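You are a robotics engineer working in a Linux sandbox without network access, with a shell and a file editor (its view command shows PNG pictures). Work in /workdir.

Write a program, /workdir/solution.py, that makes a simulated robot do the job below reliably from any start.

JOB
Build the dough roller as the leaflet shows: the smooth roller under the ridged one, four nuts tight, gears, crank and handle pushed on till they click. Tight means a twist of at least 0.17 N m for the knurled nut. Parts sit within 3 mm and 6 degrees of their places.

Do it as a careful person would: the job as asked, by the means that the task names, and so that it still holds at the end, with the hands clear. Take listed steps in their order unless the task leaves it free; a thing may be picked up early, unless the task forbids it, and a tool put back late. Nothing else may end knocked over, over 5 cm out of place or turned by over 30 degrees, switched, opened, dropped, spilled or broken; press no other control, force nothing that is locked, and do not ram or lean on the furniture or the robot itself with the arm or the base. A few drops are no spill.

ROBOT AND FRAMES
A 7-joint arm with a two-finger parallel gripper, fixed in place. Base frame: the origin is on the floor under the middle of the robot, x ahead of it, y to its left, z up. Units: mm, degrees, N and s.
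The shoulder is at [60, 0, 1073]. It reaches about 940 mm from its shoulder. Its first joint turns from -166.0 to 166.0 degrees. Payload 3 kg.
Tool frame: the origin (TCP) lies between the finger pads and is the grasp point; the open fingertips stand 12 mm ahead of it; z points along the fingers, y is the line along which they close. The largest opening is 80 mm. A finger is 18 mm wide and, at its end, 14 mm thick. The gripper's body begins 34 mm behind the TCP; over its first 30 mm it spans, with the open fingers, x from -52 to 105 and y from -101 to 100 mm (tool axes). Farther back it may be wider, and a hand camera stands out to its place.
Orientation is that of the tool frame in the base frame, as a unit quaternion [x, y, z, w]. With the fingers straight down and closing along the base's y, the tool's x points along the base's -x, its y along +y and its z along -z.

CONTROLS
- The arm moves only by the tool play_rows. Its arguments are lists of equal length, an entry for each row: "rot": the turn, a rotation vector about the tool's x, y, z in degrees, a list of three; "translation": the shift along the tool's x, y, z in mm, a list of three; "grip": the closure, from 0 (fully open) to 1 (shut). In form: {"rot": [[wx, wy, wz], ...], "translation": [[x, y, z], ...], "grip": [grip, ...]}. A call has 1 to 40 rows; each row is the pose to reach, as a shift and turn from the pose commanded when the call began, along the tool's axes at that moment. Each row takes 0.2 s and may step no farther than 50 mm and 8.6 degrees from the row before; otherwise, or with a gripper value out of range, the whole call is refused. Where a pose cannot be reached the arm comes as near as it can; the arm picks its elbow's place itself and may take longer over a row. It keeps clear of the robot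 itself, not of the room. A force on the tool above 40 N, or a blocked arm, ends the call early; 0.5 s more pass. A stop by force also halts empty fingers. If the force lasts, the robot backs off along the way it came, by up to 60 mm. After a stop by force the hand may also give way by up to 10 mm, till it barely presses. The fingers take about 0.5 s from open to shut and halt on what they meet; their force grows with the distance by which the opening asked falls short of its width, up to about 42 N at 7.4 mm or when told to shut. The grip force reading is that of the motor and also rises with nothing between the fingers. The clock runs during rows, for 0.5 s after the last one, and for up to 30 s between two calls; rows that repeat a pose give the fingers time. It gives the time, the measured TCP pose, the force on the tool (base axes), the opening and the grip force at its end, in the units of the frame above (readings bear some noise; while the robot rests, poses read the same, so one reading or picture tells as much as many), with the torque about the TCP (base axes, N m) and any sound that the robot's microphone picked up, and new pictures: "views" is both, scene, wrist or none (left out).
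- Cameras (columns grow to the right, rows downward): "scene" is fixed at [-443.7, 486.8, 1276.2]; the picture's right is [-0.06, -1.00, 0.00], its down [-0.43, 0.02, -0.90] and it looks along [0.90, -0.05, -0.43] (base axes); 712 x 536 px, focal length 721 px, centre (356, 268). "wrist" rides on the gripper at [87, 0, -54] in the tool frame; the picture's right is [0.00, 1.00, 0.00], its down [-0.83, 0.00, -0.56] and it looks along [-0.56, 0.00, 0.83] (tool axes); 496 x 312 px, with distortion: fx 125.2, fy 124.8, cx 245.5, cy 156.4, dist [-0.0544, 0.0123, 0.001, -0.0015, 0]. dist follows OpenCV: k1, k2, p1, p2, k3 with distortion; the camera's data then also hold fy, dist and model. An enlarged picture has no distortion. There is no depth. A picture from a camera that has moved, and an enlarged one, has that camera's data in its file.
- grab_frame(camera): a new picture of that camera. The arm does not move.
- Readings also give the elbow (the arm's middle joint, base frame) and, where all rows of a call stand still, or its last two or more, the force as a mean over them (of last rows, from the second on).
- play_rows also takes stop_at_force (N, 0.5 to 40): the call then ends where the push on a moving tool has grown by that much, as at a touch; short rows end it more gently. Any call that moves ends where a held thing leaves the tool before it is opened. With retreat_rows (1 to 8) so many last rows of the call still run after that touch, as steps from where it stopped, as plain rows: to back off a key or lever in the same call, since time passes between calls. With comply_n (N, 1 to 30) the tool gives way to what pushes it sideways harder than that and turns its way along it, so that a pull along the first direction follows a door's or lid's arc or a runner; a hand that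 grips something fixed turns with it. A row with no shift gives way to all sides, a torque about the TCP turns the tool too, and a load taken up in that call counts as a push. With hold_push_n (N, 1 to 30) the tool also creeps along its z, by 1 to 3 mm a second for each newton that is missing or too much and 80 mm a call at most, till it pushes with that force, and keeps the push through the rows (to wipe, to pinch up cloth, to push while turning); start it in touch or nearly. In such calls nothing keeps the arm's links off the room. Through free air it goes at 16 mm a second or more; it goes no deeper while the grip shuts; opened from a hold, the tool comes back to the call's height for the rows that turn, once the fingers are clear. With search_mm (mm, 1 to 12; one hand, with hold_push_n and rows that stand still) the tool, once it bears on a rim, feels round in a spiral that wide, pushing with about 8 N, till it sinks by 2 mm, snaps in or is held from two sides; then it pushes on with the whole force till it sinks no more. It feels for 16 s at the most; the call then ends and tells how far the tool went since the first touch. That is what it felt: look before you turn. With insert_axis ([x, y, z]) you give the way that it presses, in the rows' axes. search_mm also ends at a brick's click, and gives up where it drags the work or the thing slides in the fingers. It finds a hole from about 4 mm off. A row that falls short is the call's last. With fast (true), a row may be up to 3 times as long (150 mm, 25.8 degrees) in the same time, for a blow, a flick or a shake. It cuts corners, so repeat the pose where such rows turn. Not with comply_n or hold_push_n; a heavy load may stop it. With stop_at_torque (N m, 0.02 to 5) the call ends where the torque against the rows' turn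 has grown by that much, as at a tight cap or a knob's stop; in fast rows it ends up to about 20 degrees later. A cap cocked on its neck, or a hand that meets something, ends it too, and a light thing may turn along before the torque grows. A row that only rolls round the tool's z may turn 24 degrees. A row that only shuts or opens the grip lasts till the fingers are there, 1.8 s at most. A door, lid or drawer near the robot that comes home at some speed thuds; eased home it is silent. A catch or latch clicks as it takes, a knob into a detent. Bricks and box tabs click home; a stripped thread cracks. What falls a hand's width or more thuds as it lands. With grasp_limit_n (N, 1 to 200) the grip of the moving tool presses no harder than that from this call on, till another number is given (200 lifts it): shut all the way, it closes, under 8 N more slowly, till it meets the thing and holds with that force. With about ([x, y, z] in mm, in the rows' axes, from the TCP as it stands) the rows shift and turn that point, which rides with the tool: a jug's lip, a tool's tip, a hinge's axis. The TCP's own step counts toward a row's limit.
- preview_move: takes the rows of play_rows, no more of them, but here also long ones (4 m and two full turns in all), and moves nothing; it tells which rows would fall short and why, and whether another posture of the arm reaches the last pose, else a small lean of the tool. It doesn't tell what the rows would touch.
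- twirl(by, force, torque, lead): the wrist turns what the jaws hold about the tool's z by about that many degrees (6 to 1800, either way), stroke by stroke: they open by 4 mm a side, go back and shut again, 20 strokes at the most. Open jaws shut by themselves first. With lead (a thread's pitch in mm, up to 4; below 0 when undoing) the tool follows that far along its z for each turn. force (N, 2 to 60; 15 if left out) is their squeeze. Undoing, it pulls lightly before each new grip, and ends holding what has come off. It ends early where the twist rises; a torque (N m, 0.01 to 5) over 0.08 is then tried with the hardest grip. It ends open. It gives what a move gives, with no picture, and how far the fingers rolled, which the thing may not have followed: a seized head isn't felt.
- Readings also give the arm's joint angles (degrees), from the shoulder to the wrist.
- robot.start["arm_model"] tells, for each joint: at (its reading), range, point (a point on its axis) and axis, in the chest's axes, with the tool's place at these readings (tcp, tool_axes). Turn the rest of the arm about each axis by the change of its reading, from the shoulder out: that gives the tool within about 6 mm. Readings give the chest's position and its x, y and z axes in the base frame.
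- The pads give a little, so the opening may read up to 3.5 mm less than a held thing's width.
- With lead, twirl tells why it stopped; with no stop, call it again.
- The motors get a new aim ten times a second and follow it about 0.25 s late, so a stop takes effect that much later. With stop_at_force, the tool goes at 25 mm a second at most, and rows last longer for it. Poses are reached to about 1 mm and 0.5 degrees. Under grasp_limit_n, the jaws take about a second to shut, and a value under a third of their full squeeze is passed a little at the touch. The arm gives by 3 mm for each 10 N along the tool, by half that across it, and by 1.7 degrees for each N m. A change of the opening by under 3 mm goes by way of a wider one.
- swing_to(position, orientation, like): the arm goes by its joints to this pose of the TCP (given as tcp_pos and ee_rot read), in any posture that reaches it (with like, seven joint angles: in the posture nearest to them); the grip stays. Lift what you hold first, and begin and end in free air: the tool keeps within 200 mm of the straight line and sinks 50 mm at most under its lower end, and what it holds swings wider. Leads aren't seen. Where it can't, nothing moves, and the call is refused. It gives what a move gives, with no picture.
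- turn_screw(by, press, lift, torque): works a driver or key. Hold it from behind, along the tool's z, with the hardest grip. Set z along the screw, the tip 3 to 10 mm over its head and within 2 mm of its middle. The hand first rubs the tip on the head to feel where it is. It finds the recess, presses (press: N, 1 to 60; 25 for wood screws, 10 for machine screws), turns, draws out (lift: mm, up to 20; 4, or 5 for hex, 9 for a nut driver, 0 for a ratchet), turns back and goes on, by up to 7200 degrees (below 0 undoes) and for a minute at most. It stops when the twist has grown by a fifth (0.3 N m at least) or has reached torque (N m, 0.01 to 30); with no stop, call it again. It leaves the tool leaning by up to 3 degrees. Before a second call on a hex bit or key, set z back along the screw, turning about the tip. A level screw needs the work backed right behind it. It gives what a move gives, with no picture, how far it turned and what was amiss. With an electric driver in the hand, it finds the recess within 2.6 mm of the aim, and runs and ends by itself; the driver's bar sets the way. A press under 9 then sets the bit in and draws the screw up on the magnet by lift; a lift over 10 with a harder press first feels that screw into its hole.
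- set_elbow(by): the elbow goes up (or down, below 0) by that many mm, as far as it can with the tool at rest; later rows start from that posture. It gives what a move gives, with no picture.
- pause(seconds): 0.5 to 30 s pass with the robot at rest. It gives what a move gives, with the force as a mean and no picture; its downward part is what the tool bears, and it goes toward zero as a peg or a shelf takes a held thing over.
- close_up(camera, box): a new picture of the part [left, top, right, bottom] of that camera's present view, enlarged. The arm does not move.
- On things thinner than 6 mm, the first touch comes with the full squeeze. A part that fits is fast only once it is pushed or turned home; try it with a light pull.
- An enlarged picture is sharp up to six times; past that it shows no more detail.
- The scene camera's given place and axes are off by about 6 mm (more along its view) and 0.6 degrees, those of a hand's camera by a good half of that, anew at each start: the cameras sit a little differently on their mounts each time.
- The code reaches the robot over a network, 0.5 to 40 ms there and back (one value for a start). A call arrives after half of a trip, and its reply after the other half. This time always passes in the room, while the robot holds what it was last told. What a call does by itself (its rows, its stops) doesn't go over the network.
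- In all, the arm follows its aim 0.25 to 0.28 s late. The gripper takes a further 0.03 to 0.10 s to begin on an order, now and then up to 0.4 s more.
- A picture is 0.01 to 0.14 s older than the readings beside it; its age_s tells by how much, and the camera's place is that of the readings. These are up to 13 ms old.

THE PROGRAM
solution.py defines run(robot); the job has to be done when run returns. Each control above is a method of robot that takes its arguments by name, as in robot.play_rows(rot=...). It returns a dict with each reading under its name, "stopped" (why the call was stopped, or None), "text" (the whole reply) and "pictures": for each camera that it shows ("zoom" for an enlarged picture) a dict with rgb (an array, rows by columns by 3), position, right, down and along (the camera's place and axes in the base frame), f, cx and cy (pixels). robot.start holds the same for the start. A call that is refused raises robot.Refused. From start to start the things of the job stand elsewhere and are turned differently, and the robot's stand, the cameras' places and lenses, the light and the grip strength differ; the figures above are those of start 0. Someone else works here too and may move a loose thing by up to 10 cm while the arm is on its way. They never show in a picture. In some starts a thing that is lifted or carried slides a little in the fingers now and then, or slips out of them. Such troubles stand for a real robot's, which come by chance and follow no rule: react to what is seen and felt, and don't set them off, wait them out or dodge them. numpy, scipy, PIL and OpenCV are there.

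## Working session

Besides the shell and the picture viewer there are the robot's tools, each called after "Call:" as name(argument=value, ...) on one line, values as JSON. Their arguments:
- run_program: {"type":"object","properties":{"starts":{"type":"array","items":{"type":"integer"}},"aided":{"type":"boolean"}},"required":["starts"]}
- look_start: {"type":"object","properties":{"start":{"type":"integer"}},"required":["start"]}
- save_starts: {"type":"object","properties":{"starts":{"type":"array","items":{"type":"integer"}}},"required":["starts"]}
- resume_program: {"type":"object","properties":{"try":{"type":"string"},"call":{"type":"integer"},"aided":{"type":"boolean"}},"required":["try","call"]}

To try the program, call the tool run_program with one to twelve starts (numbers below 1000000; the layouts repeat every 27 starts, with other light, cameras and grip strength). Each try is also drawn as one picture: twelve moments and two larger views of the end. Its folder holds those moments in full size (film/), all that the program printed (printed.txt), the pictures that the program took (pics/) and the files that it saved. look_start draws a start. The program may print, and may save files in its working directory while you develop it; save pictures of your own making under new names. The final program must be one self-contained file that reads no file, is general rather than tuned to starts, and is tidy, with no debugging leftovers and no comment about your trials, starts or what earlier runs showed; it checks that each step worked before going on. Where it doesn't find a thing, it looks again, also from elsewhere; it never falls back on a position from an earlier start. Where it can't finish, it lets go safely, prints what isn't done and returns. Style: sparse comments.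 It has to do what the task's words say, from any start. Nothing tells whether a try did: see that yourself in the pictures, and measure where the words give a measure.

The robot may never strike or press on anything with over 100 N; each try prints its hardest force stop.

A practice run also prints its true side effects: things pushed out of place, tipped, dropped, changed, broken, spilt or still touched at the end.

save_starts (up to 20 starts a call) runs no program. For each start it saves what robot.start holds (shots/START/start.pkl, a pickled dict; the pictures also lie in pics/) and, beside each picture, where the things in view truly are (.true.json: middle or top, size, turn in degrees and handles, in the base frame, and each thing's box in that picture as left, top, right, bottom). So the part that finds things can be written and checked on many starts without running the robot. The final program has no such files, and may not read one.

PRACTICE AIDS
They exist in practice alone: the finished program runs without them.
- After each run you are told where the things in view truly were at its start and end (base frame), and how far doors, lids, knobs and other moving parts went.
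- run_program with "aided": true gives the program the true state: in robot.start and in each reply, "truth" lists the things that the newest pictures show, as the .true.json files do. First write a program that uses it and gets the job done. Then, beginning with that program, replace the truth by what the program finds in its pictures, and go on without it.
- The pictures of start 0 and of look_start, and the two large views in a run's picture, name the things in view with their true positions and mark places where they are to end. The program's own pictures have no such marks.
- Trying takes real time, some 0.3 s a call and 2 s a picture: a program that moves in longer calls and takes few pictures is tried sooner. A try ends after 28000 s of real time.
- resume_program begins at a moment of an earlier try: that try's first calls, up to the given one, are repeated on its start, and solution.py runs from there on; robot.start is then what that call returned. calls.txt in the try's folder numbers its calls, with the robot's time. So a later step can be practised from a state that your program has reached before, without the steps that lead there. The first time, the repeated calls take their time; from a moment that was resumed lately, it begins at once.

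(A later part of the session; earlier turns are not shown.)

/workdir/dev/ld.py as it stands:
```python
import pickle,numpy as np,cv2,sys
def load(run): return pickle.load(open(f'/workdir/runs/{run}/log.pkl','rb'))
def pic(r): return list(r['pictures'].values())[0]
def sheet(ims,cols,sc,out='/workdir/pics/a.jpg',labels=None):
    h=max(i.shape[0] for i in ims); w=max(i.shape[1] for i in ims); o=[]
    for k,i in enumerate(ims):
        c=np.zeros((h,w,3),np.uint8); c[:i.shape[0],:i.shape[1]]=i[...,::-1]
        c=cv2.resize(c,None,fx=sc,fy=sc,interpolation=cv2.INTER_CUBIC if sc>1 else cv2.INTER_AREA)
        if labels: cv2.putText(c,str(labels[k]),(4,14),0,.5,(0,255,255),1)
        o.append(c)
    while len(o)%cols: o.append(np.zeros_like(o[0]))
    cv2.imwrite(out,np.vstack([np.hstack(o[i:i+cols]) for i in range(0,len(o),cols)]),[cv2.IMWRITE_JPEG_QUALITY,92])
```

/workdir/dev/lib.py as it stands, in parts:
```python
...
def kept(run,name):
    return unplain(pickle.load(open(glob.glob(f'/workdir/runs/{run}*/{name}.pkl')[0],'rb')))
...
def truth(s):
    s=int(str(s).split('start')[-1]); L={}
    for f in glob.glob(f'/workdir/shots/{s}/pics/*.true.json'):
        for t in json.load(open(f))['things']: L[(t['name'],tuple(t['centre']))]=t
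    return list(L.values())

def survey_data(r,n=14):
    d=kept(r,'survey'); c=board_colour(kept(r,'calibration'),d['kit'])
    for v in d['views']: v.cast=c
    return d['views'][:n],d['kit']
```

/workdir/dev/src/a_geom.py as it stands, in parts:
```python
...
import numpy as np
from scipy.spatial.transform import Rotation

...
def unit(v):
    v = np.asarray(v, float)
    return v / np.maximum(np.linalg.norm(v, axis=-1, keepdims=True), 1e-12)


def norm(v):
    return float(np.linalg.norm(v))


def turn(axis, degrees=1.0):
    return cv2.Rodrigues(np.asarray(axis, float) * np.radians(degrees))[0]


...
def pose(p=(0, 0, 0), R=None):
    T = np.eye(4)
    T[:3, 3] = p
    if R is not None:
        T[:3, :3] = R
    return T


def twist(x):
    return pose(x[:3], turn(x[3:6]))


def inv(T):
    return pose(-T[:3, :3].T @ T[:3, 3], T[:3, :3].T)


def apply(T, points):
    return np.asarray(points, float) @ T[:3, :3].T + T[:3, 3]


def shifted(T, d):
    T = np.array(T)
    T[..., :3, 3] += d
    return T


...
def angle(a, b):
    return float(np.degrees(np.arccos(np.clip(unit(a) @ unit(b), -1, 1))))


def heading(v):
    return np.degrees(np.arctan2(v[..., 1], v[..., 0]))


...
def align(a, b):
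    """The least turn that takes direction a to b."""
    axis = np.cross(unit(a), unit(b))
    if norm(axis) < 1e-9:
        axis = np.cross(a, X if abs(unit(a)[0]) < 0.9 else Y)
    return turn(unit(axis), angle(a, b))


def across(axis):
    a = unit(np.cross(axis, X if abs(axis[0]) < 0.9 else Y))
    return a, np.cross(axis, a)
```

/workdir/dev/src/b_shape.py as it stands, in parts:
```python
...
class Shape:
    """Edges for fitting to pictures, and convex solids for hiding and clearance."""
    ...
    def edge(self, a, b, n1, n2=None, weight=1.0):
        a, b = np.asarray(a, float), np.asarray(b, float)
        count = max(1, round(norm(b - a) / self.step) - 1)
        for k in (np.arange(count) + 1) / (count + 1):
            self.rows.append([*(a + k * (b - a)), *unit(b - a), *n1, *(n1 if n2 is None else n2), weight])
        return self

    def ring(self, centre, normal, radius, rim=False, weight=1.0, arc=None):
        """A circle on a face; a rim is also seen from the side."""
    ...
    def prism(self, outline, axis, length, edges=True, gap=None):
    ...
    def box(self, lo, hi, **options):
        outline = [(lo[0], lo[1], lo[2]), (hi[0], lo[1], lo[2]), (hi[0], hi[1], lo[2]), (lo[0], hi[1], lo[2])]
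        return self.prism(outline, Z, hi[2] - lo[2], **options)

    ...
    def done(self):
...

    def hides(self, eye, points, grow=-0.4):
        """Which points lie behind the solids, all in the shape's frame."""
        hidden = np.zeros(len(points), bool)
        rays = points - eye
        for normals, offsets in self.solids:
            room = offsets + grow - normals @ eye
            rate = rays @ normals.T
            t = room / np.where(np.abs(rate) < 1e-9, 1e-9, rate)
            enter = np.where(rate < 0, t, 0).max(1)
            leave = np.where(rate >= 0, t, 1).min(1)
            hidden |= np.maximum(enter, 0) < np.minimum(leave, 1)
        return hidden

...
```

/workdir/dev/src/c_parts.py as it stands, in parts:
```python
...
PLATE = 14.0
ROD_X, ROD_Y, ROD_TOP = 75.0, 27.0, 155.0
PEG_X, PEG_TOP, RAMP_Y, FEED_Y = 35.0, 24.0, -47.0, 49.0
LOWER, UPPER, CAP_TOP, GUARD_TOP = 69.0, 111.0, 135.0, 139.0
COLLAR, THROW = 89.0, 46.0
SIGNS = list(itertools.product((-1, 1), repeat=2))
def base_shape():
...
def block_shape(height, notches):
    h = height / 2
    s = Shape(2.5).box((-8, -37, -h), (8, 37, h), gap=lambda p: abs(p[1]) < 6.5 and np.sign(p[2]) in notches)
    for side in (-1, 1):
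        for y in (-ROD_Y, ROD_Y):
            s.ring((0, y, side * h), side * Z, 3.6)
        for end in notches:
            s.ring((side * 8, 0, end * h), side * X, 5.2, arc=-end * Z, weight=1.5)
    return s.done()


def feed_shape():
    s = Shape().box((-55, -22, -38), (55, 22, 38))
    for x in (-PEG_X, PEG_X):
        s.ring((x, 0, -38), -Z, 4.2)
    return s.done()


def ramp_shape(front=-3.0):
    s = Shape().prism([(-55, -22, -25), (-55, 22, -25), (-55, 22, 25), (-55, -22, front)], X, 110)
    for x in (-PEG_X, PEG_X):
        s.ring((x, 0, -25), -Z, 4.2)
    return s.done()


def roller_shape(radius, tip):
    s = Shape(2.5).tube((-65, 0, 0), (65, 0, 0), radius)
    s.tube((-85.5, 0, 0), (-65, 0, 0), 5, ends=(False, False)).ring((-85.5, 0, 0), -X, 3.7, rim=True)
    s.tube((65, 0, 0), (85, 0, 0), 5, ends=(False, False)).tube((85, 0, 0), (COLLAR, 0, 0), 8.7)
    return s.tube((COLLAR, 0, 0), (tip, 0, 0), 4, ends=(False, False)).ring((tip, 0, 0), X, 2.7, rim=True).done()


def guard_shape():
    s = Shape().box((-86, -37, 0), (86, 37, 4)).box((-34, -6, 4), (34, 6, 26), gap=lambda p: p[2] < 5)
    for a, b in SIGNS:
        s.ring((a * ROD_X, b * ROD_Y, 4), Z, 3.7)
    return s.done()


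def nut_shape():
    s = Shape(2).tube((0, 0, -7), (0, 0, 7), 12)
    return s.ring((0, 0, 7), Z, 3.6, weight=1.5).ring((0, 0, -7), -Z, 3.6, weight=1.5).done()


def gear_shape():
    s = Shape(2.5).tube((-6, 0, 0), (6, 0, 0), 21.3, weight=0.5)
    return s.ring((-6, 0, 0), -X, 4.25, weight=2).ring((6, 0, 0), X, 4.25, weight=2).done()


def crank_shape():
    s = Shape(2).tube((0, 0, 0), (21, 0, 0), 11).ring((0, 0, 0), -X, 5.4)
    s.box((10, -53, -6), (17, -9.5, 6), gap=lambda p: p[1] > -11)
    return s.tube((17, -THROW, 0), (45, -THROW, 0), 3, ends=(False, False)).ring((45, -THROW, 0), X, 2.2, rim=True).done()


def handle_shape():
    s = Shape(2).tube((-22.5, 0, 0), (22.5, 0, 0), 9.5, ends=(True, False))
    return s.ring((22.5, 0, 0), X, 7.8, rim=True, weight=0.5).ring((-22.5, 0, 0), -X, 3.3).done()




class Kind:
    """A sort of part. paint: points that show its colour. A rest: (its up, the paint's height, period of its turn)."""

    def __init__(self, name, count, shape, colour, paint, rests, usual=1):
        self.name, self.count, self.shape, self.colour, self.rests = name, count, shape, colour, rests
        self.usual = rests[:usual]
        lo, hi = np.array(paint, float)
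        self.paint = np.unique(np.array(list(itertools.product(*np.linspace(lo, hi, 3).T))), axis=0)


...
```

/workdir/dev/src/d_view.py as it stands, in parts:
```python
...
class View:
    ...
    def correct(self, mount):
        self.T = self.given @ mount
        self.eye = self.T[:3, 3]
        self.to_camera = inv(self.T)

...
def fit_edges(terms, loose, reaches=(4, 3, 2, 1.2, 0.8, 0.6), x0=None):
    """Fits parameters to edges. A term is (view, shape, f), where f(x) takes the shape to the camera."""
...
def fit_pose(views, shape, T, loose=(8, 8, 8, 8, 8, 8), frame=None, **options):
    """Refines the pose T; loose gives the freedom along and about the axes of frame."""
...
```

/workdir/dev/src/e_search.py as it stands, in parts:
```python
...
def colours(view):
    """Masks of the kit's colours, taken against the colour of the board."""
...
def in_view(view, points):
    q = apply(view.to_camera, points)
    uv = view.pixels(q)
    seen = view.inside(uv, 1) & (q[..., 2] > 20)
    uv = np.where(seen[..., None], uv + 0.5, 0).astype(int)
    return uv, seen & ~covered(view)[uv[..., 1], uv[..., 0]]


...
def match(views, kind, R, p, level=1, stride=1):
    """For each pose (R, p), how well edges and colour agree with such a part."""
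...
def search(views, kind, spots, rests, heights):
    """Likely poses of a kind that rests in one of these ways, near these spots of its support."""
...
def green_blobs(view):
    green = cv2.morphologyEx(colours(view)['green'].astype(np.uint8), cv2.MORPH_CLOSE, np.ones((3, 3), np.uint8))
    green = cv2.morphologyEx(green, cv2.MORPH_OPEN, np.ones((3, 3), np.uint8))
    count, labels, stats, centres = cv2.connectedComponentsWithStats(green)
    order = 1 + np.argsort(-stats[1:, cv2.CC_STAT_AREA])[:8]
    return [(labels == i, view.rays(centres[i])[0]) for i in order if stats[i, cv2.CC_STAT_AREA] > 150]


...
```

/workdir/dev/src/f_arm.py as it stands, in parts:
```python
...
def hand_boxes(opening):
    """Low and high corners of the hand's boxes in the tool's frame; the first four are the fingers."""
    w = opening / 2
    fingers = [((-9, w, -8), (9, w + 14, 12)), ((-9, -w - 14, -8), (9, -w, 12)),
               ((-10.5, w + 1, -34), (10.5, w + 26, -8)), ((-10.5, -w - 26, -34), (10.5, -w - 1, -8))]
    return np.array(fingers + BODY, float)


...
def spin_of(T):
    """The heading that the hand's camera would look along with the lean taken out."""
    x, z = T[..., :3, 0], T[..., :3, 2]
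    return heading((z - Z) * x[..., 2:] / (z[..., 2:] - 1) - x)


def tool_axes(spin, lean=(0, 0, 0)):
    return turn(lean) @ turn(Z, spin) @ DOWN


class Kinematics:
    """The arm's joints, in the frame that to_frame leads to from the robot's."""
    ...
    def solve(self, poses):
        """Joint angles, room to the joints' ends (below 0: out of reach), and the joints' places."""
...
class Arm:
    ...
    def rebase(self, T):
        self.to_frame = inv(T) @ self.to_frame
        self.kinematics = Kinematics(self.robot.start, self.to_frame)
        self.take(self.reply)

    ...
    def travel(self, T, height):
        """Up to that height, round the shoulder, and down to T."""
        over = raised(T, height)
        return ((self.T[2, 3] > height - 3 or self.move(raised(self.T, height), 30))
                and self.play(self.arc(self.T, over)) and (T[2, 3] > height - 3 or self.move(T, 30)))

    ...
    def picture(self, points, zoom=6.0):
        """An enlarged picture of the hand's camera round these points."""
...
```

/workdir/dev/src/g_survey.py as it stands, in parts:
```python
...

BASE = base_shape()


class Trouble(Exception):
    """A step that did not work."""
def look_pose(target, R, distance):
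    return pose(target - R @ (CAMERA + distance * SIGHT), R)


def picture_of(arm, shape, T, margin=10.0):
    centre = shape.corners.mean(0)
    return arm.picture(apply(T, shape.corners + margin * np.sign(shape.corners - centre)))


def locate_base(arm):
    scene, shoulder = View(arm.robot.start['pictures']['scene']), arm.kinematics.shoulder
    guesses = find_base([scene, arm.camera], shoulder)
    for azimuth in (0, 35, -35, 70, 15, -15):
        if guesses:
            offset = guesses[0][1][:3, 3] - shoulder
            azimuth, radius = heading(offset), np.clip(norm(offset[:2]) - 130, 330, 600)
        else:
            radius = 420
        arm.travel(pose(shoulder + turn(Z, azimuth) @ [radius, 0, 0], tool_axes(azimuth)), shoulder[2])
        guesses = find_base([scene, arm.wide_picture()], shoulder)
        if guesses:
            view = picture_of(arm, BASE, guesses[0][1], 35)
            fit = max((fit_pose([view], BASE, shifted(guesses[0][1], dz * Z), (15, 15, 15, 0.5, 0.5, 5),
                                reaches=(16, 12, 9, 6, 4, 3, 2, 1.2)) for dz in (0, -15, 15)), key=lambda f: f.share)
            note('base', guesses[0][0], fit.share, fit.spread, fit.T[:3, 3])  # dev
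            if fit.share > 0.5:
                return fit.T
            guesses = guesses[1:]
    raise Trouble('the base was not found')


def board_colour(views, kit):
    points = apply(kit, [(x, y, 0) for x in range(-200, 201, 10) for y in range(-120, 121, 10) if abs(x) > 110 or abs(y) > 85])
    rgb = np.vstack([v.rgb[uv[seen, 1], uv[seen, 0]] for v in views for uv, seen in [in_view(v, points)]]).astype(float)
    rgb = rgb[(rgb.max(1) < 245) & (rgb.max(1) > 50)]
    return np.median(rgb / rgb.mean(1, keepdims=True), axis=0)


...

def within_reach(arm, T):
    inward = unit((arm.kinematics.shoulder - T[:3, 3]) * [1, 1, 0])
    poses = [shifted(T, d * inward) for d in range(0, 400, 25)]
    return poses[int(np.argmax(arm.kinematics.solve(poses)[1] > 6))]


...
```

```bash
cd /workdir/dev; python - <<'E'
s=open('src/c_parts.py').read()
a=s.index('class Kind')
s=s[:a]+'''def spins(axis, step):
    return [pose(R=turn(axis, a)) for a in range(0, 360, step)]


def boxes(*corners):
    s = Shape()
    for lo, hi in corners:
        s.box(lo, hi, edges=False)
    return s.done()


class Kind:
    """A sort of part.

    paint: a box inside it that shows its colour. rests: (its up, the paint's height, the period of its turn), the
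    usual ones first. pinches: (closing axis, width, grasp points along x, y, z). twins: turns that look nearly alike.
    """

    def __init__(self, name, count, shape, colour, paint, rests, pinches, symmetry=None, usual=1, twins=(), cradle=None,
                 heavy=0.3):
        self.name, self.count, self.shape, self.colour = name, count, shape, colour
        self.rests, self.usual, self.pinches, self.cradle, self.heavy = rests, rests[:usual], pinches, cradle, heavy
        self.symmetry = np.array(symmetry or [np.eye(4)])
        self.twins = [pose(R=turn(axis, 180)) for axis in twins]
        self.paint = np.unique(np.array(list(itertools.product(*np.linspace(*np.array(paint, float), 3).T))), axis=0)


def either(*values):
    return sorted({sign * v for v in values for sign in (-1, 1)})


def block_kind(name, colour, height, notches):
    h = height / 2
    symmetry = [A @ B for A in spins(Z, 180) for B in spins(X, 180)[:len(notches)]]
    pinches = [(X, 16, [0], either(0, 16, 29), either(0, h - 7, h - 1)), (Y, 74, either(0, 5, 9), [0], either(0, h - 8, h - 3, h + 3)),
               (Z, height, either(0, 5, 9), either(0, 27), [0])]
    return Kind(name, 2, block_shape(height, notches), colour, ((-4, -30, 5 - h), (4, 30, h - 5)),
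                [(Z, h, 180), (X, 8, 360), (Y, 37, 360), (-Z, h, 180)], pinches, symmetry, 2, [Y] * (2 - len(notches)))


def roller_kind(name, colour, radius, tip):
    cradle = boxes(*[((x - 4, -9, -22), (x + 4, 9, 2)) for x in (-75, 75)])
    return Kind(name, 1, roller_shape(radius, tip), colour, ((-55, -8, -8), (55, 8, 8)), [(Z, 21, 360)],
                [(Y, 2 * radius, [0], [0], [0, 4, 8])], spins(X, 15), twins=[Z], cradle=cradle, heavy=2)


RAMP = Kind('outlet ramp', 1, ramp_shape(), 'white', ((-45, -14, -18), (45, 14, -4)),
            [(Z, 14, 360), (-Y, 22, 360), (X, 55, 360), (-X, 55, 360), (unit([0, 28, -44]), 18.5, 360), (Y, 22, 360)],
            [(Y, 44, either(0, 15, 30, 45), [0], [-16, -10, -5])], heavy=0.6)
FEED = Kind('feed block', 1, feed_shape(), 'brown', ((-45, -14, -30), (45, 14, 30)),
            [(Z, 38, 180), (Y, 22, 360), (X, 55, 360), (-Z, 38, 180)],
            [(Y, 44, either(0, 15, 30, 45), [0], either(0, 16, 28)), (Z, 76, either(0, 22, 44), either(0, 12), [0])],
            spins(Z, 180), 2, [X], heavy=1)
TALL = block_kind('tall block', 'green', 55, (1,))
MIDDLE = block_kind('middle block', 'yellow', 42, (-1, 1))
CAP = block_kind('cap block', 'red', 24, (-1,))
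SMOOTH = roller_kind('smooth roller', 'steel', 20, 118.5)
RIDGED = roller_kind('ridged roller', 'yellow', 19.5, 100.5)
GUARD = Kind('guard plate', 1, guard_shape(), 'black', ((-28, -2, 10), (28, 2, 20)), [(Z, 20, 180)],
             [(Y, 12, either(0, 12), [0], [20, 23])], spins(Z, 180), cradle=boxes(((-60, -30, -7), (60, 30, -1))), heavy=1)
NUT = Kind('knurled nut', 4, nut_shape(), 'yellow', ((-6, -6, -3), (6, 6, 3)), [(Z, 7, 0), (X, 12, 180)],
           [(Y, 24, either(0, 5), [0], either(0, 4, 8))], [A @ B for A in spins(Z, 15) for B in spins(X, 180)])
GEAR = Kind('gear', 2, gear_shape(), 'black', ((-2, -11, -11), (2, 11, 11)), [(Z, 21, 180), (X, 6, 0)],
            [(Y, 41, either(0, 4, 8), [0], either(0, 5))], [A @ B for A in spins(X, 15) for B in spins(Z, 180)], 2,
            cradle=boxes(((-10, -12, -20), (10, 12, -12)), ((-6, -18, -20), (6, 18, -15))))
CRANK = Kind('roller crank', 1, crank_shape(), 'steel', ((6, -4, -4), (15, 4, 4)), [(Z, 17, 360), (-Z, 13, 360), (X, 10.5, 360)],
             [(Y, 64, [14, 17, 20], [-21], either(0, 4, 8)), (Z, 22, [11, 17], [0, 5], [0]), (X, 7, [13.5], [-27], either(0, 5))], usual=2,
             cradle=boxes(((1, -14.5, -19), (8, 14.5, 1)), ((9, -50, -19), (18, -36, -7))))
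HANDLE = Kind('crank handle', 1, handle_shape(), 'brown', ((-17, -3, -3), (17, 3, 3)), [(Z, 13, 360), (X, 22.5, 0), (-X, 22.5, 0)],
              [(Y, 19, either(0, 12), [0], either(0, 3, 6))], spins(X, 15), twins=[Z],
              cradle=boxes(((-19, -13, -15), (-12, 13, 0)), ((12, -13, -15), (19, 13, 0))))
KINDS = [FEED, RIDGED, SMOOTH, GUARD, TALL, MIDDLE, CAP, GEAR, NUT, HANDLE, RAMP, CRANK]

BASE = base_shape()
EASEL = Shape().prism([(8, 124, 0), (8, 262, 265), (8, 310, 0)], X, 432, edges=False).done()
BOARD, TABLE = np.array([[-440.0, -212.0], [442.0, 320.0]]), -12.0
'''
s=s.replace('''        for end in notches:
            s.ring((side * 8, 0, end * h), side * X, 5.2, arc=-end * Z, weight=1.5)
''','''        for end in notches:
            s.ring((side * 8, 0, end * h), side * X, 5.2, arc=-end * Z, weight=1.5)
            s.edge((-8, side * 5.2, end * h), (8, side * 5.2, end * h), end * Z)
''')
open('src/c_parts.py','w').write(s)
s=open('src/b_shape.py').read()
s=s.replace('''    def hides(self''','''    def holds(self, points, grow=0.0):
        return np.any([(points @ normals.T < offsets + grow).all(-1) for normals, offsets in self.solids], axis=0)

    def hides(self''')
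open('src/b_shape.py','w').write(s)
s=open('src/g_survey.py').read()
s=s.replace("BASE = base_shape()\n\n\n","\n")
a=s.index('def board_colour')
s=s[:a]+'''def board_colour(views):
    points = np.array([(x, y, 0) for x in range(-200, 201, 10) for y in range(-120, 121, 10) if abs(x) > 110 or abs(y) > 85])
    rgb = np.vstack([v.rgb[uv[seen, 1], uv[seen, 0]] for v in views for uv, seen in [in_view(v, points)]]).astype(float)
    rgb = rgb[(rgb.max(1) < 245) & (rgb.max(1) > 50)]
    return np.median(rgb / rgb.mean(1, keepdims=True), axis=0)


def calibrate(arm):
    """Fits the camera's mount and the base together, from all round, and takes the kit's frame."""
    arm.rebase(locate_base(arm))
    views = []
    for spin, lean in ((0, 22), (90, 25), (90, -22), (180, 22), (250, 0), (-20, -10)):
        T = look_pose((0, 0, 70), tool_axes(spin, lean * X), 340)
        if arm.reaches(T):
            arm.travel(T, 230)
            views.append(picture_of(arm, BASE, np.eye(4), 15))
    terms = [(v, BASE, lambda x, v=v: inv(v.given @ twist(x[6:])) @ twist(x[:6])) for v in views]
    fit = fit_edges(terms, (10, 10, 10, 0.3, 0.3, 2, 5, 5, 5, 0.6, 0.6, 0.6), reaches=(12, 9, 6, 4, 3, 2, 1.2, 0.8, 0.6, 0.6))
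    note('mount', fit.x, fit.sigma, fit.share, fit.spread)  # dev
    if fit.share < 0.6:
        raise Trouble('the base could not be measured')
    arm.mount, arm.cast = twist(fit.x[6:]), board_colour(views)
    arm.rebase(twist(fit.x[:6]))


def within_reach(arm, T):
    inward = unit((arm.kinematics.shoulder - T[:3, 3]) * [1, 1, 0])
    poses = [shifted(T, d * inward) for d in range(0, 400, 25)]
    return poses[int(np.argmax(arm.kinematics.solve(poses)[1] > 6))]


def survey(arm, stations):
    """Enlarged pictures of the work surface from these (x, spin)."""
    views = []
    for x, spin in stations:
        arm.travel(within_reach(arm, pose((x, -20, 300), tool_axes(spin))), 300)
        for ahead, side in itertools.product((-100, 110), (-170, 170) if spin == 90 else (-70, 70)):
            cell = [(x, -10, 20) + turn(Z, spin) @ [ahead + 130 * a, side + 190 * b, 0] for a, b in SIGNS]
            if abs(np.mean(cell, 0)[0]) < 520:
                views.append(arm.picture(cell))
    return views
'''
s=s.replace('''        if guesses:
            view = picture_of(arm, BASE, guesses[0][1], 35)
            fit = max((fit_pose([view], BASE, shifted(guesses[0][1], dz * Z), (15, 15, 15, 0.5, 0.5, 5),
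                                reaches=(16, 12, 9, 6, 4, 3, 2, 1.2)) for dz in (0, -15, 15)), key=lambda f: f.share)
            note('base', guesses[0][0], fit.share, fit.spread, fit.T[:3, 3])  # dev
            if fit.share > 0.5:
                return fit.T
            guesses = guesses[1:]
''','''        if guesses:
            T = guesses[0][1]
            view = picture_of(arm, BASE, T, 50)
            away = unit(T[:3, 3] - scene.eye)
            fit = max((fit_pose([view], BASE, shifted(T, d * away), (25, 25, 25, 0.5, 0.5, 5),
                                reaches=(20, 16, 12, 9, 6, 4, 3, 2, 1.2)) for d in (0, -25, 25, -50, 50)), key=lambda f: f.share)
            note('base', guesses[0][0], fit.share, fit.spread, fit.T[:3, 3])  # dev
            if fit.share > 0.72:
                return fit.T
            guesses = guesses[attempt % 2:]
''').replace("for azimuth in (0, 35, -35, 70, 15, -15):","for attempt, azimuth in enumerate((0, 35, -35, 70, 15, -15, 50, -50)):")
s=s.replace("np.clip(norm(offset[:2]) - 130, 330, 600)","np.clip(norm(offset[:2]) - 130 + 40 * (attempt % 3), 330, 650)").replace("azimuth, radius = heading(offset),","azimuth, radius = heading(offset) + 8 * (attempt % 3),")
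s=s.replace("def within_reach","def within_reach")
open('src/g_survey.py','w').write(s)
s=open('src/e_search.py').read()
s=s.replace('''    green = cv2.morphologyEx(colours(view)['green'].astype(np.uint8), cv2.MORPH_CLOSE, np.ones((3, 3), np.uint8))''','''    green = cv2.morphologyEx(colours(view)['green'].astype(np.uint8), cv2.MORPH_CLOSE, np.ones((3, 3), np.uint8))''')
open('src/e_search.py','w').write(s)
s=open('lib.py').read()
s=s[:s.index('def survey_data')]+'''def survey_data(r,n=14):
    d=kept(r,'survey')
    if 'kit' in d:
        cal=kept(r,'calibration')
        for v in cal+d['views']:
            m=inv(v.given)@v.T; v.given=inv(d['kit'])@v.given; v.correct(m); v.blockers=[(b[0],inv(d['kit'])@b[1],b[2]) for b in v.blockers]
        c=board_colour(cal)
        for v in d['views']: v.cast=c
    return d['views'][:n],d.get('kit',d.get('frame'))
'''
open('lib.py','w').write(s)
E
cat > src/h_world.py <<'E'
# ---------------------------------------------------------------- what stands where


class Thing:
    def __init__(self, kind, T):
        self.kind, self.shape, self.T = kind, kind.shape, T
        self.built = False

    @property
    def middle(self):
        return apply(self.T, self.shape.middle)

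    @property
    def corners(self):
        return apply(self.T, self.shape.corners)


def floor_at(points, margin=2.0):
    on_board = ((points[..., :2] > BOARD[0] - margin) & (points[..., :2] < BOARD[1] + margin)).all(-1)
    return np.where(on_board, 0.0, TABLE)


def gaps(points, poses, lo, hi):
    """For each pose, the least distance from the points to boxes that ride with it."""
    least = np.full(len(poses), 99.0)
    lo, hi = (np.broadcast_to(a, (len(poses),) + a.shape[-2:]).astype(np.float32) for a in (lo, hi))
    middle, half = (lo + hi) / 2, (hi - lo) / 2
    for i in np.array_split(np.arange(len(poses)), len(poses) // 60 + 1) if len(poses) else ():
        corners = box_corners(poses[i], lo[i], hi[i]).reshape(-1, 3)
        near = points[((points > corners.min(0) - 30) & (points < corners.max(0) + 30)).all(1)]
        if len(near):
            q = (poses[i, :3, :3].transpose(0, 2, 1) @ (near.T - poses[i, :3, 3:])).astype(np.float32)
            for b in range(lo.shape[1]):
                d = np.abs(q - middle[i, b, :, None]) - half[i, b, :, None]
                least[i] = np.minimum(least[i], np.maximum(np.maximum(d[:, 0], d[:, 1]), d[:, 2]).min(1))
    return np.minimum(least, 30)


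def box_corners(poses, lo, hi):
    pick = np.array(list(itertools.product((False, True), repeat=3)))
    corners = np.where(pick, hi[..., None, :], lo[..., None, :]).reshape(len(poses), -1, 3)
    return corners @ poses[:, :3, :3].transpose(0, 2, 1) + poses[:, None, :3, 3]


def jaw_boxes(inner, outer):
    """The hand's boxes, with the fingers anywhere between two openings."""
    inner, outer = np.broadcast_arrays(np.atleast_1d(inner) / 2, np.atleast_1d(outer) / 2)
    lo, hi = (np.tile(corner, (len(inner), 1, 1)) for corner in hand_boxes(0).transpose(1, 0, 2))
    lo[:, [0, 2], 1] += inner[:, None]
    hi[:, [0, 2], 1] += outer[:, None]
    lo[:, [1, 3], 1] -= outer[:, None]
    hi[:, [1, 3], 1] -= inner[:, None]
    return lo, hi


class World:
    def __init__(self):
        self.things = []
        self.fixed = [(BASE, np.eye(4)), (EASEL, np.eye(4))]

    def bodies(self, without=None):
        return self.fixed + [(t.shape, t.T) for t in self.things if t is not without]

    def points(self, without=None):
        return np.vstack([apply(T, shape.skin) for shape, T in self.bodies(without)])

    def loose(self, kind=None):
        return [t for t in self.things if not t.built and kind in (None, t.kind)]

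    def add(self, kind, T):
        """Notes a part, and the cradle under it if it lies in one."""
        thing = Thing(kind, T)
        self.things.append(thing)
        if kind.cradle and abs(T[2, 3] + kind.cradle.lo[2]) < 2.5 and abs(T[2, 0]) < 0.08:
            self.fixed.append((kind.cradle, pose(T[:3, 3], turn(Z, heading(T[:3, 0])))))
        return thing

    def clashes(self, kind, T, without=None):
        paint = apply(T, kind.paint)
        return any(shape.holds(apply(inv(P), paint), 1.0).mean() > 0.15 for shape, P in self.bodies(without)
                   if shape is not kind.cradle)


def hand_room(points, poses, inner, outer):
    """The hand's least distance from the points and the work surface."""
    lo, hi = (np.broadcast_to(a, (len(poses),) + a.shape[1:]) for a in jaw_boxes(inner, outer))
    corners = box_corners(poses, lo, hi)
    room = (corners[..., 2] - floor_at(corners)).min(1) + 2
    for part in (slice(0, 4), slice(4, None)):
        i = np.flatnonzero(room > 0)
        room[i] = np.minimum(room[i], gaps(points, poses[i], lo[i, part], hi[i, part]))
    return room


def load_room(points, poses, shape):
    """The least distance of a carried shape at these poses from the points."""
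    return gaps(points, poses, np.array([h.min(0) for h in shape.hulls]), np.array([h.max(0) for h in shape.hulls]))


def arm_room(points, joints):
    """The least distance of the wrist and forearm from the points and the work surface."""
    centres = np.stack([joints[:, 5] + k * (joints[:, 3] - joints[:, 5]) for k in (0, 0.25, 0.5)], 1)
    high = points[points[:, 2] > 30][::3]
    return np.minimum(cKDTree(high).query(centres)[0], centres[..., 2]).min(1) - 75


def locate(views, kind, spots, rests, heights, world, count, without=None):
    """Poses of up to count parts of a kind that clash with nothing known."""
    found = []
    for T in search(views, kind, spots, rests, heights):
        if not world.clashes(kind, T, without):
            fit = fit_pose(views, kind.shape, T, (4, 4, 4, 5, 5, 5), reaches=(3, 2, 1.5, 1))
            agreed = match(views, kind, fit.T[None, :3, :3], fit.T[None, :3, 3])[0]
            note('  candidate', kind.name, fit.share, agreed, fit.T[:3, 3])  # dev
            if fit.share > 0.5 and agreed > 0.25:
                found.append((fit.share + agreed, fit.T))
    chosen = []
    for _, T in sorted(found, key=lambda f: -f[0]):
        paint = apply(T, kind.paint)
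        if len(chosen) < count and not any(kind.shape.holds(apply(inv(P), paint), 2.0).any() for P in chosen):
            chosen.append(T)
    return chosen
E
sed -i 's/^from scipy.spatial.transform import Rotation/from scipy.spatial import cKDTree\nfrom scipy.spatial.transform import Rotation/' src/a_geom.py
cat > t_find.py <<'E'
from lib import *
import time,sys
note=lambda *a:None
import lib; lib.note=note
def all_things(views):
    w=World()
    spots=np.array([(x,y,0) for x in range(-560,500,7) for y in range(-240,240,7)],float)
    spots=spots[~EASEL.holds(spots+Z,-5)&~BASE.holds(spots+Z)]
    for k in KINDS:
        for T in locate(views,k,spots,k.usual,(-3,) if k.colour in('white','steel') else (0,-10),w,k.count): w.add(k,T)
    return w
for r in sys.argv[1:]:
    views,kit=survey_data(r,14 if r[:3]=='008' else 16); t=time.time()
    w=all_things(views); o=[]
    for k in KINDS:
        tr=np.array([x['centre'] for x in truth(r) if x['name']==k.name]); L=[apply(kit,t.middle) for t in w.loose(k)]
        e=[round(np.linalg.norm(np.array(L)-c,axis=1).min()) if L else -1 for c in tr]
        if len(L)!=k.count or max(e)>4 : o.append((k.name,len(L),e))
    print(r,'%.0fs'%(time.time()-t),len(w.fixed),o,flush=True)
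    pickle.dump([(t.kind.name,t.T) for t in w.things],open(f'/tmp/things_{r}.pkl','wb'))
E
python t_find.py 007_start0 007_start1 007_start5 008_start2 008_start3 > /tmp/a & python t_find.py 007_start8 008_start6 008_start9 008_start14 008_start19; wait; cat /tmp/a
```

```text
007_start8 42s 9 []
008_start6 36s 9 []
008_start9 34s 8 [('knurled nut', 4, [5])]
008_start14 35s 8 [('smooth roller', 0, [-1])]
008_start19 36s 9 []
007_start0 44s 8 [('crank handle', 1, [5])]
007_start1 39s 8 [('crank handle', 1, [6])]
007_start5 35s 8 [('crank handle', 1, [5])]
008_start2 36s 9 []
008_start3 31s 8 [('feed block', 1, [5]), ('middle block', 2, [2, 6]), ('crank handle', 1, [5])]
```

```bash
cd /workdir/dev; cat > src/i_plan.py <<'E'
# ---------------------------------------------------------------- planning grasps

STEEPEST = 62.0
LEAST_ROOM = 2.5


class Grasps:
    """Tool poses in a part's frame, with the width between the pads, the pinch's axis and a cost."""

    def __init__(self, poses, widths, costs):
        self.poses, self.widths, self.costs = np.array(poses), np.array(widths, float), np.array(costs, float)


def grasps_of(kind):
    if not hasattr(kind, 'grasps'):
        pad = np.array(list(itertools.product(np.linspace(-8, 8, 7), [0], np.linspace(-7, 11, 7))))
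        rows, known = [], set()
        for closing, width, *grid in kind.pinches:
            poses = []
            for degrees, sign, p in itertools.product(range(0, 360, 15), (1, -1), itertools.product(*grid)):
                ahead = turn(closing, degrees) @ across(closing)[0]
                G = pose(p, np.column_stack([np.cross(sign * closing, ahead), sign * closing, ahead]))
                keys = [row.tobytes() for row in np.round(kind.symmetry @ G, 2) + 0.0]
                if keys[0] not in known:
                    known.update(keys)
                    poses.append(G)
            poses = np.array(poses)
            pads = [(pad + side * (width / 2 - 2.2) * Y) @ poses[:, :3, :3].transpose(0, 2, 1) + poses[:, None, :3, 3] for side in (-1, 1)]
            touch = np.minimum(*(kind.shape.holds(points).mean(1) for points in pads))
            touch /= touch.max()
            lo, hi = jaw_boxes(width, width)
            room = gaps(kind.shape.skin, poses, lo[:, 4:], hi[:, 4:])
            rows += [(G, width, 1.5 * (1 - t) ** 2 + 0.3 * (width > 70)) for G, t, r in zip(poses, touch, room) if t > 0.33 and r > 4]
        kind.grasps = Grasps(*zip(*rows))
    return kind.grasps


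class Seat:
    """Where a part is to go: its poses, the way it comes from, and how far it runs in.

    short: the distances before its place at which it may be let go. suits picks out the grasps that can do it.
    """

    def __init__(self, poses, way, run, short=(0,), suits=None):
        self.poses, self.way, self.run, self.short, self.suits = poses, way, run, short, suits


class Choice:
    """A grasp G at the part's pose T, with the jaws' opening and the distance short of the place."""

    def __init__(self, cost, G, width, T, opening, short):
        self.cost, self.G, self.width, self.T, self.opening, self.short = cost, G, width, T, opening, short
        self.tool = T @ G


class Planner:
    def __init__(self, kinematics, world):
        self.kinematics, self.world = kinematics, world

    def choices(self, thing, seat, grasps, wanted, plays, symmetry):
        """For each wanted grasp, its cheapest clear and reachable use at the seat."""
        places = np.array([T @ S for T in seat.poses for S in symmetry])
        g, s = (a.ravel() for a in np.meshgrid(np.flatnonzero(wanted), np.arange(len(places))))
        tilt = np.degrees(np.arccos(np.clip(-(places[s, 2, :3] * grasps.poses[g, :3, 2]).sum(1), -1, 1)))
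        g, s, tilt = (a[tilt < STEEPEST] for a in (g, s, tilt))
        if not len(g):
            return {}
        tools, widths = places[s] @ grasps.poses[g], grasps.widths[g]
        lever = np.linalg.norm((places[s, :3, 3] - tools[:, :3, 3])[:, :2], axis=1)
        base = (tilt / 45) ** 2 + thing.kind.heavy * (lever / 30) ** 2
        points = self.world.points(thing)
        cost, opening, short = np.full(len(g), np.inf), np.zeros(len(g)), np.zeros(len(g))
        for gap, play in itertools.product(seat.short, plays):
            extra = gap / 20 + (plays[0] - play) / 12
            i = np.flatnonzero(base + extra < cost)
            wide = np.minimum(widths[i] + play, 80)
            room = np.full(len(i), 99.0)
            for d in np.linspace(gap, max(gap, seat.run), int(max(0, seat.run - gap) / 25) + 2):
                j = np.flatnonzero(room > LEAST_ROOM)
                if len(j):
                    room[j] = np.minimum(room[j], hand_room(points, shifted(tools[i[j]], d * seat.way), widths[i[j]], wide[j]))
            trial = np.where(room > LEAST_ROOM, base[i] + extra + (np.maximum(8 - room, 0) / 4) ** 2, np.inf)
            better = trial < cost[i]
            cost[i[better]], opening[i[better]], short[i[better]] = trial[better], wide[better], gap
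        for d in (0, 1):
            i = np.flatnonzero(np.isfinite(cost))
            if len(i):
                reach = shifted(tools[i], np.outer(np.maximum(short[i], d * seat.run), seat.way))
                _, slack, joints = self.kinematics.solve(reach)
                fine = (slack > 2) & (arm_room(points, joints) > 0)
                cost[i] += np.where(fine, (np.maximum(16 - slack, 0) / 14) ** 2, np.inf)
        best = {}
        for i in np.argsort(cost):
            if np.isfinite(cost[i]) and g[i] not in best:
                best[g[i]] = Choice(cost[i], grasps.poses[g[i]], widths[i], places[s[i]], opening[i], short[i])
        return best

    def picks(self, thing, T, wanted):
        return self.choices(thing, Seat([T], Z, 45), grasps_of(thing.kind), wanted, (15, 7), thing.kind.symmetry)

    def fits(self, thing, seat):
        grasps = grasps_of(thing.kind)
        wanted = [seat.suits is None or seat.suits(G) for G in grasps.poses]
        return self.choices(thing, seat, grasps, wanted, (6,), thing.kind.symmetry)

    def fit_as_held(self, thing, seat, G, width):
        return self.choices(thing, seat, Grasps([G], [width], [0]), [True], (6,), thing.kind.symmetry).get(0)

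    def mask(self, kind, indices):
        return np.isin(np.arange(len(grasps_of(kind).poses)), list(indices))

    def direct(self, thing, fits):
        """The cheapest pick from which the part can go straight to its seat."""
        costs = grasps_of(thing.kind).costs
        picks = self.picks(thing, thing.T, self.mask(thing.kind, fits))
        ranked = sorted((picks[g].cost + fits[g].cost + costs[g], g) for g in picks)
        return (ranked[0][0], picks[ranked[0][1]], fits[ranked[0][1]]) if ranked else (np.inf, None, None)

    def free_spots(self, thing, count=3):
        spots = np.array([(x, y, 0.0) for x in range(-390, 400, 20) for y in range(-160, 200, 20)])
        points = self.world.points(thing)
        room = cKDTree(points[points[:, 2] > 2, :2]).query(spots[:, :2])[0] - thing.shape.radius
        distance = np.linalg.norm((spots - self.kinematics.shoulder)[:, :2], axis=1)
        merit = np.where(room > 4, np.minimum(room, 70) - np.maximum(np.abs(distance - 560) - 80, 0) / 2, -np.inf)
        chosen = []
        for i in np.argsort(-merit):
            if len(chosen) < count and np.isfinite(merit[i]) and all(norm(spots[i] - p) > 70 for p in chosen):
                chosen.append(spots[i])
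        return chosen

    def staged(self, thing, fits):
        """A pick and a place to set the part down, from which it is fewer regrasps from its seat."""
        kind, grasps = thing.kind, grasps_of(thing.kind)
        faces = [align(up, Z) for up, _, _ in kind.rests]
        faces = [pose((0, 0, -(kind.shape.corners @ R[2]).min()), R) for R in faces if steady(kind, R)]
        usable = []
        for F in faces:
            tools = (F @ kind.symmetry)[:, None] @ grasps.poses
            fine = -tools[..., 2, 2] > np.cos(np.radians(STEEPEST))
            widths = np.broadcast_to(grasps.widths, fine.shape)[fine]
            fine[fine] = hand_room(np.zeros((0, 3)), tools[fine], widths, widths + 7) > LEAST_ROOM
            usable.append(fine.any(0))
        picks = self.picks(thing, thing.T, np.any(usable, axis=0)) if faces else {}
        onward, spots, best = self.mask(kind, fits), self.free_spots(thing), (np.inf, None, None)
        for regrasps in range(1, 4):
            fresh = [i for i, u in enumerate(usable) if (u & onward).any()]
            for spot, i, yaw in itertools.product(spots, fresh, range(0, 360, 45)):
                T = pose(spot, turn(Z, yaw)) @ faces[i]
                cheap = sorted((g for g in picks if usable[i][g]), key=lambda g: picks[g].cost + grasps.costs[g])[:40]
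                downs = self.picks(thing, T, self.mask(kind, cheap))
                if downs:
                    cost, g = min((picks[g].cost + downs[g].cost + grasps.costs[g], g) for g in downs)
                    later = sorted(np.flatnonzero(onward & usable[i]), key=lambda g: grasps.costs[g] + (fits[g].cost if g in fits else 0))
                    ups = self.picks(thing, T, self.mask(kind, later[:40])) if cost < best[0] else {}
                    cost += min((c.cost + grasps.costs[g] + (fits[g].cost if g in fits else 0) for g, c in ups.items()), default=np.inf)
                    if cost + 2 * regrasps < best[0]:
                        best = (cost + 2 * regrasps, picks[g], downs[g])
            if best[1]:
                break
            onward = np.any([usable[i] for i in fresh] + [onward], axis=0)
        return best


def steady(kind, R):
    """Whether the part stands firm when turned so."""
    corners = kind.shape.corners @ R.T
    foot = corners[corners[:, 2] < corners[:, 2].min() + 0.5, :2].astype(np.float32)
    return len(foot) > 2 and cv2.pointPolygonTest(cv2.convexHull(foot), tuple((R @ kind.shape.middle)[:2]), True) > 7


def upright(G):
    return G[2, 2] < -0.2


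def seats():
    """The leaflet's steps, in order."""
    def on_rods(x, height, z):
        foot = z - height / 2
        return Seat([pose((x, 0, z))], Z, ROD_TOP + 10 - foot, sorted({0, *range(10, int(ROD_TOP - foot - height - 15), 10)}))

    def axial(G):
        return abs(G[2, 2]) > 0.999 and norm(G[:2, 3]) < 1 and -5 < G[2, 3] * G[2, 2] < -1

    steps = [(RAMP, Seat([pose((0, RAMP_Y, PLATE + 25))], Z, 60)), (FEED, Seat([pose((0, FEED_Y, PLATE + 38))], Z, 60))]
    steps += [(TALL, on_rods(x, 55, LOWER - 27.5)) for x in (-ROD_X, ROD_X)]
    steps += [(SMOOTH, Seat([pose((0, 0, LOWER))], Z, 115, (0, 8, 12, 16, 20, 24, 28)))]
    steps += [(MIDDLE, on_rods(x, 42, UPPER - 21)) for x in (-ROD_X, ROD_X)]
    steps += [(RIDGED, Seat([pose((0, 0, UPPER))], Z, 75))]
    steps += [(CAP, on_rods(x, 24, CAP_TOP - 12)) for x in (-ROD_X, ROD_X)]
    steps += [(GUARD, Seat([pose((0, 0, CAP_TOP))], Z, 32))]
    steps += [(NUT, Seat([pose((a * ROD_X, b * ROD_Y, GUARD_TOP + 7))], Z, 28, suits=axial)) for a, b in SIGNS]
    steps += [(GEAR, Seat([pose((COLLAR + 6, 0, z))], X, run)) for z, run in ((LOWER, 38), (UPPER, 20))]
    steps += [(CRANK, Seat([pose((COLLAR + 12, 0, LOWER)) @ S for S in spins(X, 15)], X, 26, suits=lambda G: abs(G[1, 1]) > 0.9))]
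    return steps + [(HANDLE, None)]
E
cat > t_plan.py <<'E'
from lib import *
import time,sys
def world_of(r):
    w=World(); K={k.name:k for k in KINDS}
    for n,T in pickle.load(open(f'/tmp/things_{r}.pkl','rb')):
        if n in('tall block','cap block','feed block') and T[2,2]<-.5: T=T@pose(R=turn(Y,180))
        if n=='crank handle' and T[0,0]<0: T=T@pose(R=turn(Z,180))
        w.add(K[n],T)
    return w
def desc(c): 
    t=c.tool; return 'c%.1f tilt%.0f lean(%+.1f %+.1f) spin%.0f z%.0f op%.0f sh%.0f'%(c.cost,angle(t[:3,2],-Z),t[0,2],t[1,2],spin_of(t),t[2,3],c.opening,c.short)
if __name__=='__main__':
  for r in sys.argv[1:]:
    w=world_of(r); kit=kept(r,'survey')['kit']; st=pickle.load(open(f'/workdir/shots/{r.split("start")[1]}/start.pkl','rb'))
    P=Planner(Kinematics(st,inv(kit)),w)
    for kind,seat in seats():
        t=time.time()
        if not w.loose(kind): continue
        if seat is None:
            c=[x for x in w.things if x.kind is CRANK][0]; seat=Seat([c.T@pose((17+22.5,-THROW,0))],X,36)
        grasps_of(kind); t0=time.time()
        fits=P.fits(w.loose(kind)[0],seat); t1=time.time()
        res=sorted(((P.direct(th,fits),th) for th in w.loose(kind)),key=lambda a:a[0][0]); (cost,pick,fit),th=res[0]; t2=time.time()
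        print(kind.name[:6],len(kind.grasps.poses),len(fits),'%.0f/%.0f/%.0fs'%(t0-t,t1-t0,t2-t1),end=' ')
        for n in range(4):
            if pick: break
            c,a,b=P.staged(th,fits)
            if not a: print('NO STAGE',th.T[:3,3]); break
            print('\n   stage',th.T[:3,3].round(),desc(a),'->',b.T[:3,3].round(),desc(b),'%.0fs'%(time.time()-t2)); th.T=b.T
            cost,pick,fit=P.direct(th,fits)
        if pick: print('w%.0f'%pick.width,pick.G[:3,3],desc(pick),'->',desc(fit),flush=True)
        th.T=fit.T if pick else seat.poses[0]; th.built=True
E
python t_plan.py 008_start2
```

```text
outlet 268 0 0/0/0s Traceback (most recent call last):
  File "/workdir/dev/t_plan.py", line 27, in <module>
    c,a,b=P.staged(th,fits)
          ~~~~~~~~^^^^^^^^^
  File "/workdir/dev/src/i_plan.py", line 141, in staged
    fine[fine] = hand_room(np.zeros((0, 3)), tools[fine], widths, widths + 7) > LEAST_ROOM
                 ~~~~~~~~~^^^^^^^^^^^^^^^^^^^^^^^^^^^^^^^^^^^^^^^^^^^^^^^^^^^
  File "/workdir/dev/src/h_world.py", line 87, in hand_room
    corners = box_corners(poses, lo, hi)
  File "/workdir/dev/src/h_world.py", line 41, in box_corners
    corners = np.where(pick, hi[..., None, :], lo[..., None, :]).reshape(len(poses), -1, 3)
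ValueError: cannot reshape array of size 0 into shape (0,newaxis,3)
```

```bash
cd /workdir/dev; sed -i 's/\[0\], \[-16, -10, -5\])\]/[0], [-14, -7, -3, 0])]/' src/c_parts.py
sed -i 's/.reshape(len(poses), -1, 3)/.reshape(len(poses), 8 * lo.shape[-2], 3)/' src/h_world.py; python t_plan.py 008_start2
```

```text
outlet 322 4 0/0/0s NO STAGE [-190.79  184.94   26.78]
feed b 274 18 1/0/0s w44 [-15.   0.  28.] c0.2 tilt1 lean(-0.0 +0.0) spin42 z68 op59 sh0 -> c0.4 tilt0 lean(+0.0 +0.0) spin-0 z80 op50 sh0
tall b 892 190 1/2/0s w74 [9. 0. 0.] c0.5 tilt30 lean(+0.4 -0.2) spin153 z30 op80 sh0 -> c1.3 tilt30 lean(+0.5 -0.0) spin180 z42 op80 sh0
tall b 892 194 0/2/0s w74 [ 9.   0.  19.5] c1.1 tilt30 lean(+0.2 -0.4) spin119 z6 op80 sh0 -> c2.9 tilt60 lean(-0.9 +0.0) spin180 z61 op80 sh20
smooth 22 7 0/0/0s w40 [0. 0. 8.] c0.1 tilt15 lean(-0.3 +0.0) spin0 z31 op55 sh0 -> c2.9 tilt21 lean(-0.3 +0.2) spin2 z77 op46 sh28
middle 474 152 1/1/1s w16 [  0.   0. -20.] c0.0 tilt1 lean(-0.0 -0.0) spin31 z43 op31 sh0 -> c1.0 tilt0 lean(+0.0 +0.0) spin90 z110 op22 sh20
middle 474 188 0/1/0s w16 [  0.  16. -20.] c0.2 tilt15 lean(+0.2 -0.1) spin144 z42 op31 sh0 -> c1.8 tilt15 lean(-0.0 -0.3) spin90 z110 op22 sh20
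ridged 22 20 0/0/0s w39 [0. 0. 0.] c0.0 tilt1 lean(+0.0 +0.0) spin0 z22 op54 sh0 -> c0.0 tilt0 lean(+0.0 +0.0) spin-0 z111 op45 sh0
cap bl 1160 76 1/0/0s w74 [0. 0. 9.] c0.0 tilt1 lean(-0.0 +0.0) spin51 z23 op80 sh0 -> c0.1 tilt0 lean(+0.0 +0.0) spin180 z132 op80 sh0
cap bl 1160 99 0/0/0s w74 [0. 0. 9.] c0.0 tilt1 lean(-0.0 +0.0) spin-0 z23 op80 sh0 -> c0.1 tilt0 lean(+0.0 +0.0) spin180 z132 op80 sh0
guard  48 35 0/0/0s w12 [ 0.  0. 20.] c0.0 tilt0 lean(-0.0 -0.0) spin-180 z28 op27 sh0 -> c0.0 tilt0 lean(+0.0 +0.0) spin-0 z155 op18 sh0
knurle 178 0 0/0/0s NO STAGE [189.55 -34.03   8.05]
knurle 178 0 0/0/0s NO STAGE [433.4   49.38   7.28]
knurle 178 0 0/0/0s NO STAGE [161.42  60.14   7.84]
knurle 178 0 0/0/0s NO STAGE [446.66  56.72  -8.74]
gear 180 9 0/1/0s NO STAGE [275.79  17.35  20.12]
gear 180 23 0/1/0s w41 [8. 0. 5.] c0.1 tilt12 lean(-0.2 +0.1) spin0 z26 op56 sh0 -> c0.7 tilt15 lean(-0.3 +0.0) spin-0 z116 op47 sh0
roller 921 84 0/3/0s NO STAGE [334.97   9.95  19.09]
crank  294 106 0/2/0s w19 [0. 0. 6.] c1.6 tilt5 lean(+0.0 +0.1) spin2 z21 op34 sh0 -> c0.4 tilt15 lean(+0.0 +0.3) spin-0 z75 op25 sh0
```

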